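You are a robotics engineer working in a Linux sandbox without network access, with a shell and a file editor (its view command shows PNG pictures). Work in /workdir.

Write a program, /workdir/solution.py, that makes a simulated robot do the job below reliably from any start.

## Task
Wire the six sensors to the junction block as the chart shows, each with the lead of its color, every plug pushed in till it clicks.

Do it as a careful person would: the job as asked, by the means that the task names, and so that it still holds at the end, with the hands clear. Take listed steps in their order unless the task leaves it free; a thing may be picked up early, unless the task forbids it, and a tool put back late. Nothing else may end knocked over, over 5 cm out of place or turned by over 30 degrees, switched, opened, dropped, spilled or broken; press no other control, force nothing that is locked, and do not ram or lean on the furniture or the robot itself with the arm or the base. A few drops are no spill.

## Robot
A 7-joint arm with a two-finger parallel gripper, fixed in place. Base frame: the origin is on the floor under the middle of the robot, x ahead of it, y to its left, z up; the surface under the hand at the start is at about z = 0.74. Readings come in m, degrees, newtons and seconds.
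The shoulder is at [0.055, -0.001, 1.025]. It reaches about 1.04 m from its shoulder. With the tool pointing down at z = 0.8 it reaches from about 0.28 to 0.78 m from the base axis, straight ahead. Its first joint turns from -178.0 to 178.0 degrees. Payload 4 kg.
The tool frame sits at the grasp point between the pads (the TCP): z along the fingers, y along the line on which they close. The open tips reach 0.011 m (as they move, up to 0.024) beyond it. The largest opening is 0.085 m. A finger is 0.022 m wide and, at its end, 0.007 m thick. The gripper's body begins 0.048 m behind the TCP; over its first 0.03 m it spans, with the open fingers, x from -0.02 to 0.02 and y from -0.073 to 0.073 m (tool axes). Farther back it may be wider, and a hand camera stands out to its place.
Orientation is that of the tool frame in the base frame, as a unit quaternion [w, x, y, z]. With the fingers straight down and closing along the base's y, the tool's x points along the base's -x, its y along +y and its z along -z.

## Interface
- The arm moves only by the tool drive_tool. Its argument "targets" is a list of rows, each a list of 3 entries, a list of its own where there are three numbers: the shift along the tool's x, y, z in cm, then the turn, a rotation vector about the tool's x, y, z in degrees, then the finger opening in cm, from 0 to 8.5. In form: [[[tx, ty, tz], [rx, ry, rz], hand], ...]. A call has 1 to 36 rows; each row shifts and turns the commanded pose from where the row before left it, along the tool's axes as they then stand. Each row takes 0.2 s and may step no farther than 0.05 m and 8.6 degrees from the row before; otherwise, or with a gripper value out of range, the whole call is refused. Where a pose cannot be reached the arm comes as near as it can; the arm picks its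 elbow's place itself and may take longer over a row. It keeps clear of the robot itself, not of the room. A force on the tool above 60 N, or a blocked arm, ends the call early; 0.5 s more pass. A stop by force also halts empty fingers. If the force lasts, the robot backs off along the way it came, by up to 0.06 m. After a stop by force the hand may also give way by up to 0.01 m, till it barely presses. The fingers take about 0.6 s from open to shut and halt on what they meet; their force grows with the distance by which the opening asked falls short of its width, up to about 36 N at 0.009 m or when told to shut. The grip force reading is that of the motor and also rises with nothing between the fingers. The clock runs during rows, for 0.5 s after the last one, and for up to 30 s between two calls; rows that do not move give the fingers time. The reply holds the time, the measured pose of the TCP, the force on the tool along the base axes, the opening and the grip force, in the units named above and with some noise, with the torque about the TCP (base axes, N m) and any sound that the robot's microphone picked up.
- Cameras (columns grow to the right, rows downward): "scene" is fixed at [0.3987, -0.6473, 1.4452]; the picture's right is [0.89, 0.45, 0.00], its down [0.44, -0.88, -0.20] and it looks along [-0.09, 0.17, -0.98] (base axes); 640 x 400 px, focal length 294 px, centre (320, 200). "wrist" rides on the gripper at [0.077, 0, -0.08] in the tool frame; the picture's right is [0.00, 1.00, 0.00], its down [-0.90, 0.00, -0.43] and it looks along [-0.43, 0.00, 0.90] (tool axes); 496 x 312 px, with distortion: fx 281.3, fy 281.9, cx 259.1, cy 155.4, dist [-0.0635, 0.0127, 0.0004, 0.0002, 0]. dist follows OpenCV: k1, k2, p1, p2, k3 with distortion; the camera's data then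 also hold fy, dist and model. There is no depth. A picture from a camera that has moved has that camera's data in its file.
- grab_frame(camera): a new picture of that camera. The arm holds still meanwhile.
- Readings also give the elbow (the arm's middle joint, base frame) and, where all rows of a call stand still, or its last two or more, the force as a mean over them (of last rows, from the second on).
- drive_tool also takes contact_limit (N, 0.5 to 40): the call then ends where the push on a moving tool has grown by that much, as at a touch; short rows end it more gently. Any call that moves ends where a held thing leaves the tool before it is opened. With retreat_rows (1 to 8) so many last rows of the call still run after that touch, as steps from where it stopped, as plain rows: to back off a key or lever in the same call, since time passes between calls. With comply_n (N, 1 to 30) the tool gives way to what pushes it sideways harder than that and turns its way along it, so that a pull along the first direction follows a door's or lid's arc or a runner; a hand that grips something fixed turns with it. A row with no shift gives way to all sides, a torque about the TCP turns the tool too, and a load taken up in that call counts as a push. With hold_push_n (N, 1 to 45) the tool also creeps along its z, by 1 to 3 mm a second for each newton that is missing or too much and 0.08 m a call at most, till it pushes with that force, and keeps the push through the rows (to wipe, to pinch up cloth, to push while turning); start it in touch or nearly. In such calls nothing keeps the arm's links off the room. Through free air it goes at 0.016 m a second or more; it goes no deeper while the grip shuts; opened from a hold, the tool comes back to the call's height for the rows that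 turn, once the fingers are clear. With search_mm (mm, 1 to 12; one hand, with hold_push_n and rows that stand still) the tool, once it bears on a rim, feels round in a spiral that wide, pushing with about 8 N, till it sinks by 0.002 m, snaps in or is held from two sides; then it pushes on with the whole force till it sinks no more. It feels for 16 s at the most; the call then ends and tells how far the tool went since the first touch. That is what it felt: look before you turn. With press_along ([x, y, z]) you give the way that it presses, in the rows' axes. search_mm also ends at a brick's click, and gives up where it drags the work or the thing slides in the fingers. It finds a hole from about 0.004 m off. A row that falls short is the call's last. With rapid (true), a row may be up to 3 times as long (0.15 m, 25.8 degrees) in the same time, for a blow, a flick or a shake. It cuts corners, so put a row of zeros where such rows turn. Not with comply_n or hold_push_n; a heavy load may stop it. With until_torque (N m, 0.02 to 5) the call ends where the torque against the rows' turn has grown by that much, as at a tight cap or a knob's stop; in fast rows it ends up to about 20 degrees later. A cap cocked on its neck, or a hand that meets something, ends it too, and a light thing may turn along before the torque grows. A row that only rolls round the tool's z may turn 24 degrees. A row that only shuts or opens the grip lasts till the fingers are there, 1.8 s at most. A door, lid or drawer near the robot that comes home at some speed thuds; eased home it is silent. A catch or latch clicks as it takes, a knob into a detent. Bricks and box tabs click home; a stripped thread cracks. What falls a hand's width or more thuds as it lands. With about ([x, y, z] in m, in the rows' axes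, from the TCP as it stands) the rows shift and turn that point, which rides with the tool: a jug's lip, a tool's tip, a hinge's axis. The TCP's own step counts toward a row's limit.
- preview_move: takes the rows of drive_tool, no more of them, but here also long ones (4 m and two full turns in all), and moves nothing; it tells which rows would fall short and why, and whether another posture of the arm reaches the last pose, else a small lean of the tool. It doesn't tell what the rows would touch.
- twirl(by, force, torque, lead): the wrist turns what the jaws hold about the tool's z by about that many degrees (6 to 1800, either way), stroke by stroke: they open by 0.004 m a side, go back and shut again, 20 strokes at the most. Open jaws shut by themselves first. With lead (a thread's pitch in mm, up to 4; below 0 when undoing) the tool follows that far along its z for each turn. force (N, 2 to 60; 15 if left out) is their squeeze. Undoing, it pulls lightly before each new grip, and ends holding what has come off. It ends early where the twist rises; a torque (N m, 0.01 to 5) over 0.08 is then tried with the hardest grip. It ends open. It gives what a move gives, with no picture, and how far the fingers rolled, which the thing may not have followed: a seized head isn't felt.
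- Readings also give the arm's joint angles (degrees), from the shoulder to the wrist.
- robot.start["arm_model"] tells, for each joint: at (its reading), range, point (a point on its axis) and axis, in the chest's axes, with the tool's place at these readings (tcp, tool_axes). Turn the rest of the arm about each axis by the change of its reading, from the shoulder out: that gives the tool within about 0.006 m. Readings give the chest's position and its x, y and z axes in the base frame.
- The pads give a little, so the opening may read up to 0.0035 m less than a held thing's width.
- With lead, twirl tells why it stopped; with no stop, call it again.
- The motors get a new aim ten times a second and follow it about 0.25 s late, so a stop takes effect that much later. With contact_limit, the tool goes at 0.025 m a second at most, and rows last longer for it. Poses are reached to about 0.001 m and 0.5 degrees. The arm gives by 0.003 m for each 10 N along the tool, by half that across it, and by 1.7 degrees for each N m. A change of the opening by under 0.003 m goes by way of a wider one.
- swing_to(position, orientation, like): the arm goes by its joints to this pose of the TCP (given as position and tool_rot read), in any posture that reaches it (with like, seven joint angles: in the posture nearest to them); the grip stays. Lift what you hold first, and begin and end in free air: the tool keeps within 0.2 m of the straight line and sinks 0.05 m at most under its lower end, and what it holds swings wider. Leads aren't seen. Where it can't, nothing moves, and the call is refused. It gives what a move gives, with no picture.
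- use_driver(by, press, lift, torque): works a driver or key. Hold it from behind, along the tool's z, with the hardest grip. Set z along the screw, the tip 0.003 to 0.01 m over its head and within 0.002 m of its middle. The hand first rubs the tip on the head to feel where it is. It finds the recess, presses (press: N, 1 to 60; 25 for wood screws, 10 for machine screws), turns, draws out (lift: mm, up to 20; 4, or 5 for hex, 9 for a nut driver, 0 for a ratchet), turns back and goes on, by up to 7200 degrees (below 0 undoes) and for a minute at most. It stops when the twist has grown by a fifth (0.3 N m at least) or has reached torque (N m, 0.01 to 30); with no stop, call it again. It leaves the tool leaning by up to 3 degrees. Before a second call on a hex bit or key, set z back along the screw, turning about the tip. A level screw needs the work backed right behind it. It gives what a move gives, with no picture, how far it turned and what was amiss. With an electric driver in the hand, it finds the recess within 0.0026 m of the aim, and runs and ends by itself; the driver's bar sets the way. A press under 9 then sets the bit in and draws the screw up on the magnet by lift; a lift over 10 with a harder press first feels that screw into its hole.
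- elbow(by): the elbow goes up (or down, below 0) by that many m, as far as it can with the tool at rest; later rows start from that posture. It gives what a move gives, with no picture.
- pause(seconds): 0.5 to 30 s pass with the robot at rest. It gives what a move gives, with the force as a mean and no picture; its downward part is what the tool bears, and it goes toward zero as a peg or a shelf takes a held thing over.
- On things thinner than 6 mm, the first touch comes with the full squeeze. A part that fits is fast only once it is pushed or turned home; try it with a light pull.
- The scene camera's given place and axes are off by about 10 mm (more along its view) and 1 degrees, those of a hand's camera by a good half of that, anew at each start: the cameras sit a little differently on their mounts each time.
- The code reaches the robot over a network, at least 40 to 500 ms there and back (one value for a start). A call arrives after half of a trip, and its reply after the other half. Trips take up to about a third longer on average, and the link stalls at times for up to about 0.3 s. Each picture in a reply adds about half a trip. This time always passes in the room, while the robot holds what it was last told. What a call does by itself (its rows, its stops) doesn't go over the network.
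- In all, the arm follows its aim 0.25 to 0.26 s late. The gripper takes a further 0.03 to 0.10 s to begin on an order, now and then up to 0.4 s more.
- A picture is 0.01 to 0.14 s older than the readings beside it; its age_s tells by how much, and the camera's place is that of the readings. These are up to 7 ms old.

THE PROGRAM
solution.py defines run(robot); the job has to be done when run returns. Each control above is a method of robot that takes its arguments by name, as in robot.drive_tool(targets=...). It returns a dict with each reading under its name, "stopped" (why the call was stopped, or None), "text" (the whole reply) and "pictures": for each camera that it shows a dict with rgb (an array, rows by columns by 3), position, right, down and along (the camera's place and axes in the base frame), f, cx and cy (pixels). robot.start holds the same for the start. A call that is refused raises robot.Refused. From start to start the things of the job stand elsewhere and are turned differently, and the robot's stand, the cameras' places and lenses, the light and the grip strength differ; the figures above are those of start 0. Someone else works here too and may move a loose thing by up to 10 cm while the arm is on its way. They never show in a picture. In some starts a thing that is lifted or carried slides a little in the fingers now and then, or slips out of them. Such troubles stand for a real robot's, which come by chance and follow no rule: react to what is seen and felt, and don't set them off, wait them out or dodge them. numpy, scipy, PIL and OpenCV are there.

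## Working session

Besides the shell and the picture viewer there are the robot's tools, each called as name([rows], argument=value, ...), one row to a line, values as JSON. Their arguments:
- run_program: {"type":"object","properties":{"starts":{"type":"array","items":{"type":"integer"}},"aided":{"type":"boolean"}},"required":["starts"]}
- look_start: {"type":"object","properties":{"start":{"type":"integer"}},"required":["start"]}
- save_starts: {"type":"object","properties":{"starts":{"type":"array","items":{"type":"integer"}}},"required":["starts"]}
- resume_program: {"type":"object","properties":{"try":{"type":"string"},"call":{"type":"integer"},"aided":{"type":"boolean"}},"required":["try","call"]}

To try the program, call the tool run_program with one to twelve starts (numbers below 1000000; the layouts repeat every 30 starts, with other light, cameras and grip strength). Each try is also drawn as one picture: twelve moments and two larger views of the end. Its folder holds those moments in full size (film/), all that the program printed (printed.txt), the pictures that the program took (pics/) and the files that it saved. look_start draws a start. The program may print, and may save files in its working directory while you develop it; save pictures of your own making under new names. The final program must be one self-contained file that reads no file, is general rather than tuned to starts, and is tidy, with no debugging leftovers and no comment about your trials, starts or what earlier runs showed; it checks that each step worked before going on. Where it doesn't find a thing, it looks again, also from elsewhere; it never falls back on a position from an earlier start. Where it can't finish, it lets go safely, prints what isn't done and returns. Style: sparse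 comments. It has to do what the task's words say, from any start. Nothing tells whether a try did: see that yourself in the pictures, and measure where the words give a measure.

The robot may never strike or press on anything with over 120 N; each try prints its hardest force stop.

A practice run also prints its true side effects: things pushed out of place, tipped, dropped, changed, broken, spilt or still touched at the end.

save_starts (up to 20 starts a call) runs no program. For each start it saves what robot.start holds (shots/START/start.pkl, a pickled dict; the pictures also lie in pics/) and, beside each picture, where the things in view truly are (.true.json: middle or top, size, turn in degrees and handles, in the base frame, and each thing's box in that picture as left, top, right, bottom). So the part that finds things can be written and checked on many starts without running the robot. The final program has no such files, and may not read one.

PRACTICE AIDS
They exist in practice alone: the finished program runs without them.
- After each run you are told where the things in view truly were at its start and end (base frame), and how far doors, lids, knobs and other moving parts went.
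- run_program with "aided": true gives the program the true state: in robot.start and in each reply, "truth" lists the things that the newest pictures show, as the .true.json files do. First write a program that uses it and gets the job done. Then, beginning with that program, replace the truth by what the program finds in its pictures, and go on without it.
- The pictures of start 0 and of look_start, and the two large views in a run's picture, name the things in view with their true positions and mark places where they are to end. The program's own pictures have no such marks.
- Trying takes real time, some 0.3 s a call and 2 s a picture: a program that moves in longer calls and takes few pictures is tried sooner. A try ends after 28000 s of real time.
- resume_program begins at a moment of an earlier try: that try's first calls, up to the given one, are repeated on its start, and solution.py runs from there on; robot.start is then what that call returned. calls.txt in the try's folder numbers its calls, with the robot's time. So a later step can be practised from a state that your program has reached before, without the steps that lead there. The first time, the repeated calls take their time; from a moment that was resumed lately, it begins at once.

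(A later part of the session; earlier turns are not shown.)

```bash
cd /workdir/dev; cat p5_plug.py p6_bench.py; cat wrap.py x_walk.py x_hop.py
```

```text
# ------------------------------------------------------------------- plugs

PLUG_HALF = 0.0075     # half the side of its square body
PLUG_TIP = 0.035       # from the middle of the body
SEATED = 0.0244        # from the middle of the body to the socket's face
SIDE, TOP, SLEEVE, NOSE = 1, 2, 3, 4


class Plug:
    """centre is the middle of its body, axis points toward its tip."""

    def __init__(self, colour, centre, axis, above=UP):
        self.colour, self.centre, self.axis = colour, np.array(centre, float), unit(axis)
        self.aside = unit(np.cross(above, self.axis))
        self.above = np.cross(self.axis, self.aside)
        self.body = self.nose = self.fit = 0.0   # how plainly it was seen
        self.nose_hidden = False
        self.crowded = self.covered = False

    def credible(self):
        return self.body > 0.55 and self.nose > 0.3 or self.body > 0.78 and self.nose_hidden

    def plain(self):
        return self.body > 0.7 and self.nose > 0.45

    def at(self, points):
        return self.centre + np.asarray(points, float) @ np.array([self.axis, self.aside, self.above])

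    def moved(self, along=0.0, aside=0.0, above=0.0, yaw=0.0, pitch=0.0):
        axis = self.axis + np.tan(yaw) * self.aside + np.tan(pitch) * self.above
        return Plug(self.colour, self.at([along, aside, above]), axis, self.above)

    def carried(self, shift, R):
        return Plug(self.colour, shift + R @ self.centre, R @ self.axis, R @ self.above)

    def solid(self):
        corners = list(product((-0.028, SEATED), (-0.0085, 0.0085), (-0.0085, 0.0085)))
        return Solid(self.at(corners), (*COLOURS, "black"))

    def inspect(self, view):
        """Notes whether other things lie where the fingers go, or across its back."""
        rest = np.ones_like(view.clear["table"])
        view.blank(rest, self.at(list(product((-0.03, 0.036), (-0.009, 0.009), (-0.008, 0.009)))))
        foreign = sum(ramp(view.maps[name], 0.3, 0.7) for name in COLOURS if name != self.colour)
        beside = [(s, side * t, -0.003) for s in np.linspace(-0.013, 0.013, 14) for side in (-1, 1) for t in np.linspace(0.009, 0.021, 7)]
        back = [(s, t, PLUG_HALF) for s in np.linspace(-0.011, 0.011, 12) for t in (-0.004, 0, 0.004)]
        self.crowded = view.sample((foreign + ramp(view.maps[self.colour], 0.3, 0.7)) * rest, self.at([beside])).mean() > 0.025
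        self.covered = view.sample(foreign, self.at([back])).mean() > 0.15
        return self


def plug_parts():
    """Convex parts of a plug, as (kind, corners)."""
    def tube(*rings):
        return np.array([(s, r * np.cos(a), r * np.sin(a)) for s, r in rings for a in np.arange(12) * np.pi / 6])

    edge = PLUG_HALF - 0.0015
    outline = [(y * a, z * b) for y, z in ((PLUG_HALF, edge), (edge, PLUG_HALF)) for a in (-1, 1) for b in (-1, 1)]
    return [(TOP, tube((-0.026, 0.0033), (-0.012, 0.005))),
            (SIDE, np.array([(s, y, z) for s in (-0.012, 0.0122) for y, z in outline])),
            (TOP, np.array(list(product((-0.012, 0.0122), (-0.007, 0.007), (PLUG_HALF,))))),
            (SLEEVE, tube((0.0122, 0.007), (0.025, 0.007))),
            (NOSE, tube((0.025, 0.00425), (PLUG_TIP, 0.00425)))]


PLUG_PARTS = plug_parts()


class Outline:
    """Compares a plug's outline with the piece of a picture around its expected place."""

    def __init__(self, view, plug, room=0.012):
        self.view = view
        corners = view.project(plug.at(list(product((-0.026 - room, PLUG_TIP + room), *[(-0.008 - room, 0.008 + room)] * 2))))
        pixel = np.linalg.norm(plug.centre - view.position) / view.focal[0]
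        self.zoom, self.corner = pixel / 0.0004, corners.min(0)
        size = np.clip((corners.max(0) - self.corner) * self.zoom, 8, 400).astype(int)
        shift = np.array([[1 / self.zoom, 0, self.corner[0]], [0, 1 / self.zoom, self.corner[1]]])

        def cut(image):
            return cv2.warpAffine(image, shift, tuple(size.tolist()), flags=cv2.INTER_LINEAR | cv2.WARP_INVERSE_MAP)

        self.clear, self.clear_black = cut(view.clear[plug.colour]), cut(view.clear["black"])
        self.colour, self.black = cut(view.maps[plug.colour]), cut(view.maps["black"])
        own, strict = self.colour - 0.5 * self.clear, plug.colour != "white"
        self.worth = np.stack([0 * own, own if strict else 0.3 * (own + 0.3 * self.clear), own,
                               0.5 * strict * (0.3 * self.clear - self.colour),
                               1.5 * (self.black - 0.5 * self.clear_black)]).reshape(5, -1)
        self.index = np.arange(self.worth.shape[1])

    def draw(self, plug):
        labels = np.zeros(self.colour.shape, np.uint8)
        level = (self.view.position - plug.centre) @ plug.axis
        for kind, corners in sorted(PLUG_PARTS, key=lambda part: -abs(np.clip(level, *part[1][[0, -1], 0]) - level)):
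            uv = (self.view.project(plug.at(corners)) - self.corner) * self.zoom
            cv2.fillConvexPoly(labels, cv2.convexHull(np.round(16 * uv).astype(np.int32)), kind, shift=4)
        return labels

    def score(self, plug):
        return self.worth[self.draw(plug).ravel(), self.index].sum() / 1500

    def rate(self, plug):
        labels = self.draw(plug)
        parts = (self.colour, TOP), (self.colour, SLEEVE), (self.black, NOSE), (1 - self.clear_black, NOSE)
        plug.body, sleeve, plug.nose, hidden = (float(image[labels == kind].sum() / max((labels == kind).sum(), 1)) for image, kind in parts)
        plug.nose_hidden = plug.nose + hidden > 0.8
        if plug.colour != "white":
            plug.body -= max(0.0, 1.5 * sleeve - 0.3)
        return plug


def fit_plug(plug, views, steps, leeway=None):
    """The plug moved, in the ways that steps names, to where the views show it."""
    outlines = [Outline(view, plug) for view in views]

    def score(x):
        by = dict(zip(steps, x))
        moved = plug.moved(**by)
        return sum(o.score(moved) for o in outlines) - sum(0.01 * (by[k] / size) ** 2 for k, size in (leeway or {}).items())

    x, value = climb(score, list(steps.values()))
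    fitted = outlines[-1].rate(plug.moved(**dict(zip(steps, x))))
    fitted.fit = value
    return fitted


FLAT = dict(along=0.002, aside=0.002, yaw=0.1)


def plugs_in(view, colour, near, size, z=TABLE_Z + PLUG_HALF):
    """The plugs of a colour within a square, taken to lie level at height z; the plainest first."""
    points = grid(np.array([*near[:2], z]), np.eye(3)[0], np.eye(3)[1], (size, size), 0.0015)
    mass = cv2.GaussianBlur(view.sample(view.maps[colour], points + PLUG_HALF * UP), (0, 0), 2.7)
    tops = np.argwhere((mass > 0.58) & (mass == ndimage.maximum_filter(mass, 9)))
    coloured = [(list(product((-9, -3, 3, 9), (-4.5, 0, 4.5), (7.5,))), 1.0), (list(product((-8, 0, 8), (-14, 14), (0,))), -0.5),
                ([(-18, 0, 4)], 0.3), ([(18, -3, 6), (18, 3, 6)], -0.3 * (colour != "white"))]
    black = [(list(product((27, 30), (-1.5, 1.5), (3,))), 0.8), ([(41, 0, 0), (30, -10, 0), (30, 10, 0)], -0.4)]
    guesses = [Plug(colour, along * heading(yaw), heading(yaw))
               for yaw in rad(np.arange(0, 360, 8)) for along in (-0.008, -0.004, 0, 0.004, 0.008)]
    probes = [(view.maps[name], np.array([guess.at(0.001 * np.array(spots)) for guess in guesses]), weight)
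              for name, groups in ((colour, coloured), ("black", black)) for spots, weight in groups]
    rough = []
    for place in points[tuple(tops.T)]:
        scores = sum(weight * view.sample(image, spots + place).mean(1) for image, spots, weight in probes)
        best = guesses[scores.argmax()]
        rough.append((scores.max(), Plug(colour, best.centre + place, best.axis)))
    found = []
    for score, plug in sorted(rough, key=lambda item: -item[0])[:20]:
        ring = plug.at([[(s, t, 0) for s in np.linspace(-0.02, 0.045, 12) for t in (-0.022, -0.015, 0.015, 0.022)]])
        on_table = view.sample(view.maps["table"], ring).sum() > 0.3 * view.sample(view.clear["table"], ring).sum()
        whole = view.frames(plug.at([(-PLUG_TIP, 0, 0), (0.03, 0, 0)]))
        if score > 1.05 and on_table and whole and all(np.linalg.norm(plug.centre - other.centre) > 0.013 for other in found):
            plug = fit_plug(plug, [view], FLAT)
            if plug.credible() and all(np.linalg.norm(plug.centre - other.centre) > 0.012 for other in found):
                found.append(plug)
    return found


def locate(first, second, views):
    """The plug that two views show at these places, or None if they can't be the same one."""
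    rays = [unit(plug.centre - view.position) for plug, view in zip((first, second), views)]
    heights = TABLE_Z + PLUG_HALF + np.arange(0, 0.09, 0.001)
    a, b = (view.position + np.outer((heights - view.position[2]) / ray[2], ray) for view, ray in zip(views, rays))
    gaps = np.linalg.norm(a - b, axis=1)
    k = np.argmin(gaps + 0.05 * (heights - heights[0]))
    if gaps[k] > 0.005 or first.axis @ second.axis < 0.9:
        return None
    flat = fit_plug(Plug(second.colour, b[0], second.axis * [1, 1, 0]), views, FLAT)
    free = fit_plug(Plug(second.colour, b[k], second.axis), views, dict(FLAT, above=0.002, pitch=0.1),
                    dict(above=0.01, pitch=0.15))
    raised = free.centre[2] - heights[0] > 0.0015 + 0.012 * abs(free.axis[2])
    return free if raised and free.fit > flat.fit + 0.04 else flat


# ------------------------------------------------------------------- bench

class Bench:
    """What is known of the workplace; u goes along the rail to the right, v inward from the sockets."""

    CELL, SIZE = 0.00125, (1.6, 1.0)
    SIDE, FRONT = 0.6, -0.19   # the table's edges; colours beyond them are floor markings

    def __init__(self, rows, chart):
        self.rows, self.chart = {row.kind: row for row in rows}, chart
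        self.origin = np.array([*np.mean([row.sockets for row in rows], (0, 1))[:2], TABLE_Z])
        self.along = unit((rows[1].centre - rows[0].centre) * [1, 1, 0])
        self.inward = np.cross(UP, self.along)
        self.yaw = bearing(self.inward)
        self.seated = {}   # (colour, row's kind): plug
        self.loose = []
        self.cells = grid(self.place(0, 0.1, 0.004), self.along, self.inward, self.SIZE, self.CELL)
        self.layers = {name: np.zeros(self.cells.shape[:2], np.float32) for name in (*COLOURS, "table")}
        self.trust = np.zeros(self.cells.shape[:2], np.float32)

    def place(self, u, v, height=0.0):
        return self.origin + u * self.along + v * self.inward + height * UP

    def local(self, points):
        return (points - self.origin) @ np.array([self.along, self.inward, UP]).T

    def fixtures(self):
        return [solid for row in self.rows.values() for solid in row.solids()] + ([self.chart.solid()] if self.chart else [])

    def solids(self):
        return self.fixtures() + [plug.solid() for plug in self.seated.values()]

    def ends_done(self, colour):
        return [kind for kind in self.rows if (colour, kind) in self.seated]

    def record(self, views, colours):
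        """Enters views from above in the map and in the list of loose plugs."""
        self.trust -= 1
        found = []
        for view in views:
            rays = self.cells - view.position
            trust = 1 - 0.9 * rays[..., 2] / np.linalg.norm(rays, axis=2)
            better = (trust > self.trust) & (view.sample(view.clear["table"], self.cells) > 0.99)
            self.trust[better] = trust[better]
            for name, layer in self.layers.items():
                layer[better] = view.sample(view.maps[name], self.cells)[better]
            below, size = view.on_level(view.centre, TABLE_Z), 2.2 * (view.position[2] - TABLE_Z)
            for plug in (plug for colour in colours for plug in plugs_in(view, colour, below, size)):
                u, v, _ = self.local(plug.centre)
                if abs(u) < self.SIDE + 0.1 * plug.plain() and self.FRONT < v < 0.55:
                    found.append((np.linalg.norm(plug.centre - view.position) + (plug.nose < 0.3), plug.inspect(view)))
        for colour in COLOURS:
            self.layers[colour][:round((self.FRONT - 0.1 + self.SIZE[1] / 2) / self.CELL)] = 0
        self.loose = [plug for plug in self.loose if plug.colour in colours
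                      and not any(view.shows(plug.at([(-0.025, 0, 0), (0.04, 0, 0)])) for view in views)]
        self.note([plug for _, plug in sorted(found, key=lambda item: item[0])])

    def note(self, plugs):
        """Adds loose plugs; of those in one place, the first counts."""
        known, self.loose = self.loose, []
        for plug in plugs + known:
            if all(np.linalg.norm(plug.centre - other.centre) > 0.012 for other in self.loose):
                self.loose.append(plug)

    def forget(self, colour):
        self.loose = [plug for plug in self.loose if plug.colour != colour]

    def read(self, image, points):
        cells = (self.local(points)[..., :2] - [0, 0.1] + np.array(self.SIZE) / 2) / self.CELL
        return ndimage.map_coordinates(image, [cells[..., 1], cells[..., 0]], order=1)

    def pieces(self, colour):
        """The cells of each stretch of a lead that shows on the table."""
        labels, count = ndimage.label(self.layers[colour] > 0.25, np.ones((3, 3)))
        pieces = []
        for k, window in enumerate(ndimage.find_objects(labels), 1):
            cells = np.argwhere(labels[window] == k) + [window[0].start, window[1].start]
            if 30 < len(cells) < 5000 and self.layers[colour][tuple(cells.T)].max() > 0.75:
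                ring = np.clip(cells[::4, None] + [(-8, 0), (8, 0), (0, -8), (0, 8)], 0, np.array(labels.shape) - 1)
                if self.layers["table"][ring[..., 0], ring[..., 1]].mean() > 0.2:
                    pieces.append(cells)
        return pieces

    def covered_by(self, colour, others):
        """How often other leads cross over this one."""
        above = ndimage.maximum_filter(sum((self.layers[other] for other in others), 0 * self.trust), 3)
        count = 0
        for a, b in combinations(self.pieces(colour), 2):
            gaps, nearest = cKDTree(a).query(b)
            line = np.linspace(a[nearest[gaps.argmin()]], b[gaps.argmin()], 9)[2:-2]
            count += gaps.min() * self.CELL < 0.035 and ndimage.map_coordinates(above, line.T, order=1).mean() > 0.3
        return count

    def extent(self, colour):
        """u and v of what shows of a lead."""
        return self.local(self.cells[tuple(np.vstack(self.pieces(colour) + [np.zeros((0, 2), int)]).T)])[:, :2]

    def plugs(self, colour):
        """The loose plugs of a colour that were seen plainly."""
        return [plug for plug in self.loose if plug.colour == colour and plug.plain()]

    def heads(self, colour):
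        """Where a loose lead's plugs are, also those that lie too close together to be told apart."""
        thick = ndimage.uniform_filter(self.layers[colour], 13) > 0.93
        lumps = [self.cells[tuple(cells[thick[tuple(cells.T)]].T)] for cells in self.pieces(colour)]
        return [plug.centre for plug in self.plugs(colour)] + [lump.mean(0) for lump in lumps if len(lump)]

    def peril(self, colour):
        """From 0 to 1, how near a lead lies or points to a side of the table; once touched, it tends to slide plugs first."""
        ends = [self.local(plug.at([s, 0, 0]))[0] for plug in self.plugs(colour) for s in (0.15, -0.22)]
        return ramp(np.abs(ends).max(initial=0), self.SIDE - 0.17, self.SIDE)

    def clutter(self, colour):
        """A map of how near other leads and the table's edges are once this lead is lifted."""
        own = ndimage.maximum_filter(self.layers[colour], 7)
        others = [other for other in COLOURS if other != colour]
        bare = np.clip(self.layers["table"] + own + sum(self.layers[other] for other in others), 0, 1)
        leads = sum(ramp(self.layers[other], 0.3, 0.7) * float(1 + 2.5 * self.peril(other)) for other in others)
        return cv2.GaussianBlur(leads, (0, 0), 23) + 3 * cv2.GaussianBlur(ndimage.minimum_filter(1 - bare, 13), (0, 0), 28)

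    def open_ahead(self, point, yaw):
        """Whether a plug there could slide on for a while without falling or getting under something."""
        ahead = point + 0.02 * UP + np.outer((0.06, 0.12, 0.18), heading(yaw))
        u, v, _ = self.local(ahead).T
        return abs(u).max() < self.SIDE - 0.08 and v.min() > -0.1 and min(solid.distance(ahead).min() for solid in self.solids()) > 0.025

    def spots(self, colour):
        """Places on the table, and how little room each offers."""
        points = grid(self.place(0, 0), self.along, self.inward, (1.08, 0.4), 0.02).reshape(-1, 3)
        room = np.min([solid.distance(points + 0.03 * UP) for solid in self.solids()], 0)
        forward = np.maximum(-0.06 - self.local(points)[:, 1], 0)
        return points, self.read(self.clutter(colour), points) + 4 * np.maximum(0.09 - room, 0) + 2 * forward


# ======== development logging
import pickle, time, functools, traceback
LOG = dict(views=[], lines=[], maps=[])
def _say(job, *a):
    line = '%6.1f ' % job.arm.reply.get('time_s', 0) + ' '.join(str(x) for x in a)
    LOG['lines'].append(line)
def _L(job, p): return job.bench.local(np.asarray(p)).round(3).tolist()
def _P(job, p): return '%s%s y%d p%d b%.2f n%.2f%s%s' % (p.colour, _L(job, p.centre), np.degrees(wrap(bearing(p.axis) - job.bench.yaw)), np.degrees(np.arcsin(p.axis[2])), p.body, p.nose, ' crowded' * bool(p.crowded), ' covered' * bool(p.covered))
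def _H(h): return 'c%s pitch%.1f yaw%.1f' % ((h.centre * 1000).round(1).tolist(), np.degrees(np.arcsin(h.axis[2])), np.degrees(np.arcsin(h.axis[1])))
def _G(job, g): return '%s tilt%d roll%d op%.3f cost%.1f %s' % (_P(job, g.plug), round(np.degrees(g.style[1])), round(np.degrees(g.style[2])), g.opening, g.cost, 'direct' if g.direct else 'INDIRECT')
EVENTS = []
def _hook(cls, name, before=None, after=None):
    f = getattr(cls, name)
    @functools.wraps(f)
    def g(self, *a, **k):
        if before: before(self, *a, **k)
        try:
            r = f(self, *a, **k)
        except Trouble as t:
            if not hasattr(t, 'said'):
                t.said = 1
                _say(self, '!! TROUBLE in', name, t, '|', self.arm.reply.get('stopped'), '| w', self.arm.width, _L(self, self.arm.position) if self.bench else '', self.arm.reply['text'][-150:] if 'reach' in self.arm.reply['text'] else '')
                EVENTS.append('%d:%s:%s' % (self.arm.reply.get('time_s', 0), name, t))
            raise
        if after: after(self, r, *a, **k)
        return r
    setattr(cls, name, g)
_grab = Hand.look
def _look(self, solids=None):
    import inspect
    v = _grab(self, solids)
    tag = '/'.join(f.function for f in inspect.stack()[1:5] if f.function not in ('g', '<listcomp>', 'look_at'))
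    LOG['views'].append((tag, self.arm.reply['time_s'], dict(rgb=cv2.imencode('.jpg', v.rgb, [1, 97, cv2.IMWRITE_JPEG_SAMPLING_FACTOR, cv2.IMWRITE_JPEG_SAMPLING_FACTOR_444])[1], **{k: x for k, x in v.__dict__.items() if k not in ('maps', 'clear', 'rgb')}),
                         self.held and self.held.__dict__, list(self.bench.seated) if self.bench else []))
    _say(self, '   view', len(LOG['views']) - 1, tag, np.degrees(self.arm.joints).round().astype(int).tolist())
    return v
Hand.look = _look
_hook(Job, 'prepare', after=lambda s, r: (_say(s, 'prepared', s.wiring, s.mount.round(4)), LOG.update(mount=s.mount, rows=[r.values for r in s.bench.rows.values()], chart=(s.bench.chart.foot, s.bench.chart.yaw), wiring=s.wiring)))
_hook(Job, 'measure_rows', after=lambda s, r, a: r or EVENTS.append('survey failed'))
_hook(Job, 'scan', after=lambda s, r, *a: _say(s, 'scan', '; '.join(_P(s, p) for p in s.bench.loose)))
for _n in ('pick_up', 'work_along'): _hook(Job, _n, before=lambda s, g, **k: _say(s, 'WIRE', _G(s, g), s.bench.ends_done(g.plug.colour)))
_hook(Job, 'back_off')
_hook(Job, 'sight', after=lambda s, r, g, *a: _say(s, ' sight', _P(s, r)))
_hook(Job, 'take', before=lambda s, g: _say(s, ' take', _G(s, g)), after=lambda s, r, g: _say(s, ' took', s.arm.width, _H(s.held), 'off', ((s.arm.position - g.p) * 1000).round(1)))
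_hook(Job, 'lay', after=lambda s, r, *a: _say(s, ' laid', _L(s, r)))
_hook(Job, 'start_over', before=lambda s, c: (_say(s, 'START OVER', c), EVENTS.append('%d:over %s' % (s.arm.reply['time_s'], c))))
_hook(Job, 'refit_held', after=lambda s, r, *a: _say(s, ' refit', _H(s.held), s.arm.width))
def _pushed(s, r, kind):
    r = s.arm.clicked()
    _say(s, ' pushed', r, s.arm.sounds, 'off', (1000 * (s.bench.local(s.arm.position) - s.bench.local(s.before(s.held, kind, SEATED - PLUG_TIP)[0]))).round(1))
    if not r or not s.arm.sounds: EVENTS.append('%d:push %s %s' % (s.arm.reply['time_s'], r, s.arm.sounds))
_hook(Job, 'push_home', after=_pushed)
_hook(Job, 'stays', after=lambda s, r, k: r or _say(s, ' did not stay'))
_hook(Job, 'reseat', before=lambda s, *a: (_say(s, 'RESEAT', a), EVENTS.append('%d:reseat' % s.arm.reply['time_s'])))
_hook(Job, 'lower', after=lambda s, r, *a: (_say(s, ' lowered', _P(s, r), 'hand', _L(s, s.arm.position), s.arm.width), EVENTS.append('%d:lower' % s.arm.reply['time_s'])))
_hook(Job, 'search', before=lambda s, c: (_say(s, 'SEARCH', c), EVENTS.append('%d:search %s' % (s.arm.reply['time_s'], c))))
_hook(Job, 'take_by_cable', before=lambda s, c: (_say(s, 'DRAG', c), EVENTS.append('%d:drag %s' % (s.arm.reply['time_s'], c))))
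_hook(Job, 'hold_for', after=lambda s, r, c: _say(s, ' hold', _L(s, r[0]), 'yaw', round(np.degrees(wrap(bearing(r[1][:, 0]) - s.bench.yaw))), r[2]))
_regrip = Arm.regrip
def _rg(self, p, R, o):
    t = self.reply['time_s']
    _regrip(self, p, R, o)
    LOG['lines'].append('%6.1f   regrip w=%.4f dt=%.1f F=%s off=%s' % (self.reply['time_s'], self.width, self.reply['time_s'] - t, self.force.tolist(), (1000 * (self.position - p)).round(1)))
    if HOOK: HOOK[0]()
HOOK = []
Arm.regrip = _rg
_hook(Job, 'doubtful', after=lambda s, r: (_say(s, 'doubtful', r), r and EVENTS.append('doubt %s' % r)))
for _n in ('travel', 'carry', 'plug_in', 'close_on', 'way_to', 'hold_for', 'line_up', 'wire', 'take_anew'): _hook(Job, _n)
class Abort(Exception): pass
LIMITS = [3300, 24]
_drive = Arm.drive
def _drv(self, rows, rest=0, opening=None, **o):
    if self.reply.get('time_s', 0) > LIMITS[0] or sum(e.count(':') > 1 for e in EVENTS) > LIMITS[1]: raise Abort()
    r = _drive(self, rows, rest, opening, **o)
    if not r or 'hold_push_n' in o or self.reply.get('heard'):
        LOG['lines'].append('%6.1f      drive %s stop=%s heard=%s F=%s w=%s j=%s %s' % (self.reply['time_s'], {k: round(float(v)) for k, v in o.items() if k != 'press_along'}, str(self.reply['stopped'])[11:45], self.reply.get('heard'), self.force.tolist(), self.width, self.reply['joint angles'] if not r and not o else '', self.reply.get('the tool went since the first touch', '')))
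    return r
Arm.drive = _drv
_run = run
def run(robot):
    t0 = time.process_time()
    try:
        _run(robot)
    except Abort:
        print('ABORTED')
    except Exception:
        print(traceback.format_exc()[-900:])
    print('cpu %.0f views %d' % (time.process_time() - t0, len(LOG['views'])), LOG['lines'][-1][:7], EVENTS)
    open('log.txt', 'w').write('\n'.join(LOG['lines']))
    pickle.dump(LOG, open('log.pkl', 'wb'))

def _work(self):
    self.prepare()
    HOOK.append(lambda: self.look([]))
    order = list(np.random.default_rng(int(self.robot.start['joint angles'][0] * 10) % 1000 + int(abs(self.bench.origin[0]) * 1000)).permutation(COLOURS))
    self.scan(EVERYWHERE)
    for n, colour in enumerate(order):
        colour = str(colour)
        if self.arm.reply['time_s'] > 440: break
        try:
            FLIP[0] = n % 3 == 2
            side = self.side_of(self.bench.origin + np.mean(self.bench.extent(colour), 0) @ [self.bench.along, self.bench.inward])
            self.scan(STATIONS[side])
            g = self.take_by_cable(colour)
            EVENTS.append('%d:OK %s %s %s' % (self.arm.reply['time_s'], colour, _H(self.held), 'wrongway' * FLIP[0]))
            self.release()
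        except Trouble:
            self.let_go()
FLIP = [0]
_str = Job.stretches
def _st(self, c, n):
    for m, a, o in _str(self, c, n):
        yield m, -a if FLIP[0] else a, o
Job.stretches = _st
Job.work = _work
LIMITS[:] = [620, 30]
def _work(self):
    arm = self.arm; arm.opening = 0.0
    ahead = unit(arm.axes[:, 0] * [1, 1, 0]); aside = np.cross(UP, ahead)
    def m(tag):
        v = self.look([])
        tip = arm.position + FINGER_TIP * arm.axes[:, 2]; tip[2] = TABLE_Z + 0.012
        pts = grid(tip + 0.04 * ahead, aside, ahead, (0.05, 0.08), 0.001)
        w = (v.sample(v.maps['orange'], pts) > 0.3).sum(1)
        k = np.argmax(w > 11) if (w > 11).any() else -1
        print('%-22s t=%.1f rear at %d mm, w=%.4f hand %.1f' % (tag, arm.reply['time_s'], k, arm.width, 1000 * (arm.position - p0) @ ahead))
    p0 = arm.position
    Z = (np.zeros(3), np.zeros(3))
    def hop(d, wait):
        arm.drive([Z, (arm.axes.T @ ahead * d, np.zeros(3))] + [Z] * wait, rest=1, opening=0.026)
    def R(v): return (arm.axes.T @ v, np.zeros(3))
    def A(d, op=0.026): arm.drive([Z, R(d * ahead)], rest=1, opening=op, rapid=True)
    def B(d, op=0.026): arm.drive([R(d * ahead), Z], rest=1, opening=op, rapid=True)
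    def C(d, op=0.026): arm.drive([R(d * ahead)], rest=1, opening=op, rapid=True)
    def home(): arm.move(p0, step=0.015)
    m('start')
    B(0.04); m('B40'); home(); B(-0.04); m('B-40'); home()
    A(0.04); m('A40'); home(); A(-0.04); m('A-40'); home()
    C(0.04); m('C40'); home(); m('home')
    for i in range(5):
        if arm.width > 0.012: break
        A(0.048); m('A48')
    raise Abort()
Job.work = _work
```

```bash
cd /workdir; diff tmp/dev_041/p8_job.py dev/p8_job.py; diff tmp/dev_041/p7_hand.py dev/p7_hand.py
```

```text
254,256c254,256
<     def set_down(self, former=None):
<         """Lays the held plug where it can be taken again; gives that spot."""
<         arm = self.arm
---
>     def lower(self, former=None):
>         """Brings the held plug down on a clear spot; gives it as it lies there."""
>         arm, tried = self.arm, []
258,265c258,270
<             p, R = tool_for(self.held, spot + (PLUG_HALF + 0.001) * UP, heading(yaw))
<             for level in (p[2] + 0.05, p[2] + 0.16) if self.free(p, R) and self.reaches(p + 0.1 * UP, R) else ():
<                 stops = [(arm.position + max(0.0, level - arm.position[2]) * UP, arm.axes), (p + (level - p[2]) * UP, R)]
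<                 if self.room(route(stops), arm.width).min() > 0.01:
<                     self.carry(stops + [(p + 0.02 * UP, R)])
<                     arm.shift(p - arm.position, step=0.004, contact_limit=4)
<                     self.release()
<                     return spot
---
>             plug = Plug(self.held.colour, spot + PLUG_HALF * UP, heading(yaw))
>             p, R = tool_for(self.held, plug.centre + 0.001 * UP, plug.axis)
>             if all(np.linalg.norm(spot - other) > 0.05 for other in tried) and self.free(p, R) and self.reaches(p + 0.1 * UP, R):
>                 for level in (p[2] + 0.05, p[2] + 0.16):
>                     stops = [(arm.position + max(0.0, level - arm.position[2]) * UP, arm.axes),
>                              (p + 0.05 * plug.axis + (level - p[2]) * UP, R), (p + 0.02 * UP, R)]
>                     if self.room(route(stops), arm.width).min() > 0.01:
>                         self.carry(stops)
>                         arm.shift(p - arm.position, step=0.004, contact_limit=4)
>                         if arm.position[2] < p[2] + 0.003 or len(tried) == 2:
>                             return plug
>                         tried.append(spot)
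>                         break
267a273,282
>     def take_anew(self, former):
>         """Moves the held plug or cable to a clear spot and takes a square hold of the plug there; gives that grasp."""
>         self.missed[former.colour] = []
>         self.bench.forget(former.colour)
>         grasp = self.plan(self.lower(former), [style for style in STYLES if style[2] == 0])
>         if not grasp:
>             raise Trouble("the plug is hemmed in")
>         self.work_along(grasp)
>         return grasp
> 
277,278c292,293
<     def stretches(self, colour):
<         """Grips where a lead's cable lies by itself, those close behind a plug first."""
---
>     def stretches(self, colour, strands):
>         """Grips where so many strands of a lead's cable lie by themselves, those close behind a plug first."""
282c297,298
<         ways = np.min([np.linalg.norm(points - head, axis=1) for head in bench.heads(colour)] + [np.ones(len(points))], 0)
---
>         heads = np.array(bench.heads(colour) or [bench.place(0, 1)])
>         ways, nearest = cKDTree(heads).query(points)
290,292c306,308
<             along = heading(bearing(axes[:, 1]))
<             for opening in (ASTRIDE, PINCH) if spread[0] < 0.0025 ** 2 and spread[1] > 0.006 ** 2 else ():
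<                 steps = product((-0.011, 0, 0.011), np.outer((-1, 1), np.linspace(0.008, opening * 0.6 + 0.008, 6)).ravel())
---
>             along = heading(bearing(axes[:, 1] * np.copysign(1, axes[:, 1] @ (heads[nearest[k]] - middle)[:2])))
>             for opening in (ASTRIDE, PINCH) if spread[0] < (0.0025 * strands) ** 2 and spread[1] > 0.0058 ** 2 else ():
>                 steps = product((-0.011, 0, 0.011), np.outer((-1, 1), np.linspace(0.004 + 0.004 * strands, opening * 0.6 + 0.008, 6)).ravel())
297,305c313,320
<         """Tool pose and opening to grip a loose lead by its cable."""
<         for middle, along, opening in chain(self.necks(colour), self.stretches(colour)):
<             outward = along * np.sign(along @ middle)
<             if all(np.linalg.norm((middle - place)[:2]) > 0.008 for place in self.missed[colour]):
<                 for tilt, way in product(rad(np.array([0, 15, 30, 40])), (1, -1)):
<                     R = tool_axes(bearing(way * outward), way * tilt)
<                     p = middle + (0.001 + 0.011 * np.sin(tilt)) * UP - FINGER_TIP * R[:, 2]
<                     if all(self.room([(at, R)], opening)[0] > 0.004 and self.reaches(at, R) for at in (p, p - 0.07 * R[:, 2])):
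<                         return p, R, opening
---
>         """Tool pose and opening to grip a loose lead by its cable, if possible with the camera toward the nearer plug."""
>         for holds in (chain(self.necks(colour), self.stretches(colour, 1)), self.stretches(colour, 2)):
>             untried = [hold for hold in holds if all(np.linalg.norm((hold[0] - place)[:2]) > 0.008 for place in self.missed[colour])]
>             for way, (middle, along, opening), tilt in product((1, -1), untried, rad(np.array([0, 15, 30, 40]))):
>                 R = tool_axes(bearing(way * along), tilt * np.sign(way * along @ middle))
>                 p = middle + (0.001 + 0.011 * np.sin(tilt)) * UP - FINGER_TIP * R[:, 2]
>                 if all(self.room([(at, R)], opening)[0] > 0.004 and self.reaches(at, R) for at in (p, p - 0.07 * R[:, 2])):
>                     return p, R, opening
308,322c323,324
<     def draw_near(self, colour):
<         """Lifts a loose lead by its cable and lays it on a clear strip, its plugs away from the robot and the table's side."""
<         arm, bench = self.arm, self.bench
<         side, clutter = self.side_of(arm.position), bench.clutter(colour)
<         strips = [np.linspace(bench.place(side * (u - 0.07), 0.2), bench.place(side * u, -0.1), 9) for u in np.arange(0.44, 0.53, 0.02)]
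<         strip = min(strips, key=lambda strip: bench.read(clutter, strip).mean() + 0.1 * abs(side * bench.local(strip[0])[0] - 0.4))
<         R = tool_axes(bench.yaw + side * rad(85))
<         self.carry([(arm.position + 0.05 * UP, arm.axes), (arm.position + 0.44 * UP, arm.axes)])
<         self.carry([(strip[1] + 0.44 * UP, R), (strip[1] + 0.33 * UP, R)], guarded=False)
<         self.carry([(strip[-3] + 0.13 * UP, R), (strip[-1] + 0.03 * UP, R)])
<         self.release()
<         return strip[2]
< 
<     def lay_out(self, colour):
<         """Moves a loose lead by its cable so that a plug comes free; gives the place to look for it."""
---
>     def take_by_cable(self, colour):
>         """Grips a loose lead by its cable and works along to a plug; gives the grasp of that."""
331,340c333,337
<         self.missed[colour].append(p + FINGER_TIP * R[:, 2])
<         pose = self.close_on(p, R, -R[:, 2], (0.001, 0.009))
<         way = min(((head - p - FINGER_TIP * R[:, 2]) * [1, 1, 0] for head in bench.heads(colour)), key=np.linalg.norm, default=UP)
<         bench.forget(colour)
<         self.missed[colour] = []
<         if np.linalg.norm(way) > 0.15:
<             return self.draw_near(colour)
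<         former = Plug(colour, [*(p + FINGER_TIP * R[:, 2] + way)[:2], TABLE_Z + PLUG_HALF], way)
<         self.held = in_hand(former, *pose)
<         return self.set_down(former)
---
>         hold = Plug(colour, [*(p + FINGER_TIP * R[:, 2])[:2], TABLE_Z + PLUG_HALF], R[:, 0] * [1, 1, 0])
>         self.missed[colour].append(hold.centre)
>         self.close_on(p, R, (0.001, 0.012))
>         self.held = in_hand(hold, arm.position, arm.axes)
>         return self.take_anew(hold)
364,393d360
<     def chase(self, grasp):
<         """Comes down on a plug that may be creeping, looking at each step, and takes it; gives the grasp used."""
<         ahead = 0.025 * grasp.plug.axis
<         for height in (0.09, 0.03, 0.03, 0.03):
<             expected, plug = grasp.plug, self.glance(grasp, ahead, height)
<             way = plug.centre - expected.centre
<             drift = way / (plug.time - expected.time) * (np.linalg.norm(way) > 0.003)
<             grasp, ahead = self.plan(plug, [grasp.style]) or self.plan(plug), 3 * drift
<             if not grasp:
<                 break
<             off, askew = self.arm.miss(grasp.p - 0.03 * grasp.R[:, 2], grasp.R)
<             if not drift.any() or off < 0.018 and askew < 20:
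<                 self.take(grasp, drift * self.free(grasp.p + CLOSING * drift, grasp.R, 0.0))
<                 return grasp
<         raise Trouble("the plug got away")
< 
<     def catch(self, colour, place):
<         """Takes a plug of a lead that was just moved, before it can creep far; gives the grasp used, or None."""
<         for _ in range(3):
<             self.scan([self.bench.local(place)[:2]], 0.3)
<             grasps = [self.plan(plug) for plug in self.bench.loose if plug.colour == colour]
<             grasp = min(filter(None, grasps), key=lambda grasp: grasp.cost + 1.5 * grasp.plug.crowded, default=None)
<             if not grasp:
<                 break
<             with suppress(Trouble):
<                 return self.chase(grasp)
<             place = self.arm.position + self.arm.axes @ [0, 0, 0.08]
<             self.missed[colour].append(grasp.plug.centre)
<         return None
< 
463c430
<         """Seats the plug that was just taken, or lays it where it can be taken better."""
---
>         """Seats the plug that was just taken."""
465a433,434
>         if not grasp.direct:
>             grasp = self.take_anew(grasp.plug)
469,470d437
<         if not grasp.direct:
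<             return self.scan([bench.local(self.set_down(grasp.plug))[:2], *places])
472,473c439,440
<             self.hang(grasp.plug.at([-0.06, 0, 0]), grasp.style[2])
<             places = (SIDES[kind] != side) * places + [bench.local(self.lay(kind, grasp.style[2]))[:2]]
---
>             self.hang(grasp.plug.at([-0.06, 0, 0]), grasp.tilt)
>             places = (SIDES[kind] != side) * places + [bench.local(self.lay(kind, grasp.tilt))[:2]]
501c468,469
<                 self.set_down()
---
>                 self.lower()
>                 self.release()
548,550c516
<                 grasp = self.catch(colour, self.lay_out(colour))
<                 if grasp:
<                     self.wire(grasp)
---
>                 self.wire(self.take_by_cable(colour))
9,10c9
< CLOSING = 3.4       # seconds from a last look at a creeping plug to the grip
< STILL = np.zeros(3)
---
> HOP = 0.03          # along a cable; too short to pass over a plug
12,14c11,12
< STYLES = sorted((abs(tilt) / 30 + (tilt < 0) / 2 + abs(roll) / 9 + (opening < ASTRIDE) / 2 + (flip < 0),
<                  flip, rad(tilt), rad(roll), opening)
<                 for flip, tilt, roll, opening in product((1, -1), range(-30, 41, 10), (0, -9, 9, -16, 16), (ASTRIDE, 0.021)))
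---
> STYLES = sorted((abs(tilt) / 30 + (tilt < 0) / 2 + abs(roll) / 9 + (opening < ASTRIDE) / 2, rad(tilt), rad(roll), opening)
>                 for tilt, roll, opening in product(range(-30, 41, 10), (0, -9, 9, -16, 16), (ASTRIDE, 0.021)))
22,24c20,21
<         self.cost, flip, tilt, roll, self.opening = style
<         x, z = flip * plug.axis, -plug.above
<         self.R = R = np.column_stack([x, np.cross(z, x), z]) @ turn([roll, 0, 0]) @ turn([0, tilt, 0])
---
>         self.cost, self.tilt, roll, self.opening = style
>         self.R = R = np.column_stack([plug.axis, -plug.aside, -plug.above]) @ turn([roll, 0, 0]) @ turn([0, self.tilt, 0])
169,194c166,172
<     def glance(self, grasp, ahead, height):
<         """The plug as one view shows it, taken from where it is heading."""
<         self.arm.opening = grasp.opening
<         stands = (grasp.p + share * ahead - height * grasp.R[:, 2] for share in (1, 0.5, 0))
<         stand = next((stand for stand in stands if self.free(stand, grasp.R, 0.002)), grasp.above)
<         view, plug, others = self.spot(grasp.plug, stand, grasp.R)
<         self.bench.forget(grasp.plug.colour)
<         if plug is None:
<             raise Trouble("the plug is not where it was")
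<         self.bench.note([plug.inspect(view)] + others)
<         return plug
< 
<     def close_on(self, p, R, way, widths, drift=STILL):
<         """Comes down against `way` onto a pose and grips a thing of such a width, which may drift; gives the pose it gripped in."""
<         arm = self.arm
<         opening, begun, goal, resting = arm.opening, arm.time, p + CLOSING * drift, not drift.any()
<         if resting:
<             if arm.miss(p + 0.09 * way, R)[0] > 0.015:
<                 self.travel(p + 0.07 * way, R)
<             arm.settle(p + 0.03 * way, R, 0.001)
<         if not arm.move(goal, None if resting else R, step=0.004, contact_limit=6):
<             if (arm.position - goal) @ way > CABLE + 0.001:
<                 arm.shift(0.08 * way)
<                 raise Trouble("something is in the fingers' way")
<             arm.shift(0.0015 * way)
<         elif resting:
---
>     def close_on(self, p, R, widths):
>         """Comes down onto a pose and grips a thing of such a width."""
>         arm, opening, back = self.arm, self.arm.opening, -R[:, 2]
>         if arm.miss(p + 0.09 * back, R)[0] > 0.015:
>             self.travel(p + 0.07 * back, R)
>         arm.settle(p + 0.03 * back, R, 0.001)
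>         if arm.move(p, step=0.004, contact_limit=6):
195a174,178
>         elif (arm.position - p) @ back < CABLE + 0.001:
>             arm.shift(0.0015 * back)
>         else:
>             arm.shift(0.08 * back)
>             raise Trouble("something is in the fingers' way")
197d179
<             pose = arm.position - (arm.time + 0.5 - begun) * drift, arm.axes
200c182
<                 return pose
---
>                 return
205,206c187,188
<             arm.shift(0.005 * way)   # above a cable that lies alongside
<         arm.shift(0.08 * way)
---
>             arm.shift(0.005 * back)   # above a cable that lies alongside
>         arm.shift(0.08 * back)
209,214c191,216
<     def take(self, grasp, drift=STILL):
<         solids = self.obstacles() + [plug.solid() for plug in self.bench.loose if plug is not grasp.plug]
<         wider = (opening for opening in (0.05, 0.04, 0.033) if drift.any() and self.room(grasp.sweep(), opening, solids).min() > 0.005)
<         self.arm.opening = next(wider, grasp.opening)
<         widest = 0.0175 if grasp.plug.crowded else 0.0225   # it may stand on an edge
<         self.held = in_hand(grasp.plug, *self.close_on(grasp.p, grasp.R, -grasp.R[:, 2], (0.012, widest), drift))
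---
>     def take(self, grasp):
>         self.arm.opening = grasp.opening
>         self.close_on(grasp.p, grasp.R, (0.012, 0.0175 if grasp.plug.crowded else 0.0225))   # it may stand on an edge
>         self.held = in_hand(grasp.plug, self.arm.position, self.arm.axes)
> 
>     def work_along(self, grasp):
>         """Takes in the cable, hand over hand at the place of a grasp, till a plug sits squarely in the fingers."""
>         arm, nominal = self.arm, in_hand(grasp.plug, grasp.p, grasp.R)
>         self.held = None
>         arm.regrip(grasp.p, grasp.R, ASTRIDE)
>         lead = None   # how far the plug slides on while the fingers are open
>         for _ in range(30):
>             if not 0.001 < arm.width < 0.0225:
>                 break
>             hop = HOP
>             if arm.width > 0.012:
>                 self.held = nominal
>                 self.refit_held((0, 0.008, -0.008, 0.016, 0.022))
>                 offset = (self.held.centre - nominal.centre) @ nominal.axis
>                 if -0.004 < offset < 0.007:
>                     return
>                 lead = 0.0 if lead is None else lead + offset
>                 hop, self.held = offset + lead, None
>             arm.move(grasp.p - hop * grasp.plug.axis, step=0.015)
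>             arm.regrip(grasp.p, arm.axes, ASTRIDE)
>         raise Trouble("no plug came into the fingers")
231c233
<     def refit_held(self):
---
>     def refit_held(self, slides=(0, -0.008, 0.008)):
240c242
<         for along in (0, -0.008, 0.008):
---
>         for along in slides:
```

```bash
cd /workdir; ls runs | tail -30; for b in 036 040 041; do echo == $b; for d in runs/${b}_start*; do echo -n "$(basename $d): "; tail -n 2 $d/printed.txt | tr '\n' ' ' | cut -c1-700; echo; done; done
```

```text
040_start193
040_start194
040_start196
040_start202
040_start204
040_start207
040_start209
041_start210
041_start212
041_start214
041_start215
041_start217
041_start223
041_start224
041_start226
041_start228
041_start232
041_start237
041_start239
042_start240
042_start241
042_start242
042_start243
042_start244
042_start247
042_start251
042_start254
043_start241
044_start241
045_start241
== 036
036_start153: All six sensors are wired. cpu 89 views 88 1330.0  ['477:setdown', '954:search blue', '965:over blue'] 

036_start155: All six sensors are wired. cpu 88 views 107 1790.6  ['603:search yellow', '617:over yellow', '714:search yellow', '727:over yellow', '824:search yellow', '837:over yellow', '933:search yellow', '946:over yellow', '1540:search orange'] 

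036_start156: All six sensors are wired. cpu 70 views 86 1204.7  ['986:search green', '1049:carry:the lead caught or slipped'] 

036_start159: All six sensors are wired. cpu 137 views 99 1333.9  ['975:search blue', '1032:drag blue', '1061:setdown', '1063:search blue', '1116:drag blue', '1148:setdown'] 

036_start160: All six sensors are wired. cpu 65 views 78 1143.0  [] 

036_start162: All six sensors are wired. cpu 136 views 112 1484.9  ['345:line_up:the plug has turned in the fingers', '370:setdown', '893:search blue', '938:drag blue', '980:setdown', '1155:search red', '1220:drag red', '1249:setdown', "1262:close_on:something is in the fingers' way"] 

036_start163: ABORTED cpu 330 views 198 2597.9  ['222:search orange', '235:over orange', '321:search orange', '331:over orange', '418:search orange', '429:over orange', '523:search orange', '534:over orange', '622:search orange', '632:over orange', '719:search orange', '730:over orange', '817:search orange', '830:over orange', '917:search orange', '928:over orange', '1013:search orange', '1024:over orange', '1112:search orange', '1122:over orange', '1747:search red', '1801:drag red', '1830:setdown', '1832:search white', '1901:drag white', '1936:setdown', "1947:close_on:something is in the fingers' way", '1968:search red', '2030:drag red', '2048:close_on:the fingers missed', '2080:pick_up:the plug is hemme

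036_start164: All six sensors are wired. cpu 104 views 106 1502.6  ['661:carry:the lead caught or slipped', '954:push False []', '985:push False []', '1016:push False []', '1022:plug_in:the plug did not go in', '1046:setdown', '1227:search orange', '1252:drag orange', 'near'] 

036_start167: All six sensors are wired. cpu 102 views 87 1255.2  ['991:search white', '1050:drag white', '1084:setdown'] 

036_start168: All six sensors are wired. cpu 73 views 84 1275.3  ['1000:search red', '1038:drag red', 'near'] 

036_start170: All six sensors are wired. cpu 66 views 77 1147.0  [] 

036_start173: All six sensors are wired. cpu 64 views 78 1163.0  [] 

== 040
040_start182: ABORTED cpu 86 views 82 1258.9  ['1052:carry:the lead caught or slipped', '1061:carry:the lead caught or slipped', '1070:carry:the lead caught or slipped', '1081:carry:the lead caught or slipped', '1081:wire:the lead caught or slipped', '1100:setdown', '1157:carry:the lead caught or slipped', '1165:carry:the lead caught or slipped', '1173:carry:the lead caught or slipped', '1185:carry:the lead caught or slipped', '1185:wire:the lead caught or slipped', '1203:setdown', '1258:carry:the lead caught or slipped'] 

040_start184: All six sensors are wired. cpu 103 views 106 1434.8  ['906:pick_up:the plug is hemmed in', '1128:search red', '1165:drag red', '1193:setdown', '1200:travel:the arm did not get there'] 

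040_start185: All six sensors are wired. cpu 103 views 106 1539.6  ['136:carry:the lead caught or slipped', '136:wire:the lead caught or slipped', '262:push False []', '268:refit_held:the plug does not sit well in the fingers', '743:search yellow', '768:over yellow'] 

040_start187: All six sensors are wired. cpu 143 views 104 1510.6  ['537:setdown', '590:setdown', '1047:setdown', '1249:search white', '1315:drag white', '1342:setdown'] 

040_start192: All six sensors are wired. cpu 72 views 79 1301.5  [] 

040_start193: All six sensors are wired. cpu 152 views 112 1673.0  ['254:search orange', '279:over orange', '362:search orange', '385:over orange', '1240:search red', '1261:over red', '1426:search white', '1481:drag white', '1513:setdown'] 

040_start194: All six sensors are wired. cpu 167 views 113 1651.7  ['211:search white', '234:over white', '1034:setdown', '1267:search red', '1316:drag red', '1359:setdown', '1364:search red', '1410:drag red', '1454:setdown'] 

040_start196: All six sensors are wired. cpu 97 views 94 1395.3  ['737:line_up:the plug has turned in the fingers', '763:setdown', '1138:search white', '1165:drag white', 'near'] 

040_start202: All six sensors are wired. cpu 126 views 145 2008.0  ['415:search orange', '443:over orange', '737:sight:the plug is not where it was', '759:search yellow', '790:over yellow', '907:close_on:the fingers caught too much', '959:close_on:the fingers missed', '979:search yellow', '1009:over yellow', '1602:search white', '1632:drag white', 'near', "1709:close_on:something is in the fingers' way", '1733:search white', '1769:drag white', 'near'] 

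040_start204: All six sensors are wired. cpu 71 views 79 1184.3  [] 

040_start207: All six sensors are wired. cpu 134 views 125 1598.0  ['521:search white', '971:search orange', '1028:drag orange', '1054:setdown', '1061:sight:the plug is not where it was', '1093:pick_up:the plug is hemmed in', '1115:search orange', '1147:drag orange', '1171:setdown', '1275:push False []', '1281:reseat', '1294:close_on:the fingers missed', '1401:search orange', '1421:over orange'] 

040_start209: All six sensors are wired. cpu 72 views 77 1144.0  [] 

== 041
041_start210: Not wired: the red lead cpu 157 views 198 2048.3  ['560:carry:the lead caught or slipped', '1162:search red', '1306:drag red', '1306:hold_for:the lead offers no hold', '1335:search red', '1480:drag red', '1480:hold_for:the lead offers no hold', '1510:search red', '1657:drag red', '1657:hold_for:the lead offers no hold', '1686:search red', '1830:drag red', '1830:hold_for:the lead offers no hold', '1859:search red', '2004:drag red', '2004:hold_for:the lead offers no hold'] 

041_start212: All six sensors are wired. cpu 78 views 82 1343.6  [] 

041_start214: All six sensors are wired. cpu 260 views 168 1896.8  ['677:pick_up:the plug is hemmed in', '1097:search red', '1139:drag red', '1166:setdown', '1178:glance:the plug is not where it was', '1182:search red', "1230:close_on:something is in the fingers' way", '1249:search red', '1309:pick_up:the plug is hemmed in', '1329:search red', '1374:drag red', '1402:setdown', '1414:glance:the plug is not where it was', '1434:chase:the plug got away', '1440:search red', '1507:drag red', 'near', '1597:search red', '1653:drag red', '1685:setdown'] 

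041_start215: All six sensors are wired. cpu 106 views 107 1505.6  ['759:search yellow', "819:close_on:something is in the fingers' way", "884:close_on:something is in the fingers' way", '909:search yellow', '938:over yellow'] 

041_start217: Not wired: the blue lead cpu 151 views 156 1625.9  ['896:sight:the plug is not where it was', '947:sight:the plug is not where it was', '994:sight:the plug is not where it was', '1038:sight:the plug is not where it was', '1062:search orange', '1140:setdown', '1341:search blue', '1378:drag blue', '1415:setdown', '1429:glance:the plug is not where it was', '1432:search blue', '1468:pick_up:the plug is hemmed in', '1509:pick_up:the plug is hemmed in', '1536:search blue', '1590:drag blue', '1590:hold_for:the lead offers no hold'] 

041_start223: All six sensors are wired. cpu 85 views 79 1290.8  ['246:search orange', '1161:push False []', '1169:reseat'] 

041_start224: Not wired: the red lead cpu 189 views 181 1656.5  ['1031:carry:the lead caught or slipped', '1031:wire:the lead caught or slipped', '1053:search red', '1115:drag red', '1154:setdown', '1173:chase:the plug got away', '1178:search red', '1207:drag red', '1207:hold_for:the lead offers no hold', '1225:search red', '1337:drag red', '1337:hold_for:the lead offers no hold', '1363:search red', '1475:drag red', '1475:hold_for:the lead offers no hold', '1499:search red', '1619:drag red', '1619:hold_for:the lead offers no hold'] 

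041_start226: All six sensors are wired. cpu 94 views 94 1310.6  ['721:line_up:the plug has turned in the fingers', '747:setdown', '1122:search white'] 

041_start228: All six sensors are wired. cpu 68 views 77 1199.3  [] 

041_start232: All six sensors are wired. cpu 106 views 116 1462.0  ['392:sight:the plug is not where it was', '411:search yellow', '437:over yellow', '543:close_on:the fingers caught too much', '588:close_on:the fingers missed', '630:close_on:the fingers caught too much'] 

041_start237: All six sensors are wired. cpu 71 views 79 1172.5  [] 

041_start239: All six sensors are wired. cpu 115 views 108 1552.5  ['560:search blue', '583:over blue', '780:carry:the lead caught or slipped', '780:wire:the lead caught or slipped', '1142:search red', '1180:drag red', 'near', "1266:close_on:something is in the fingers' way", '1352:search red', '1372:over red'] 
```

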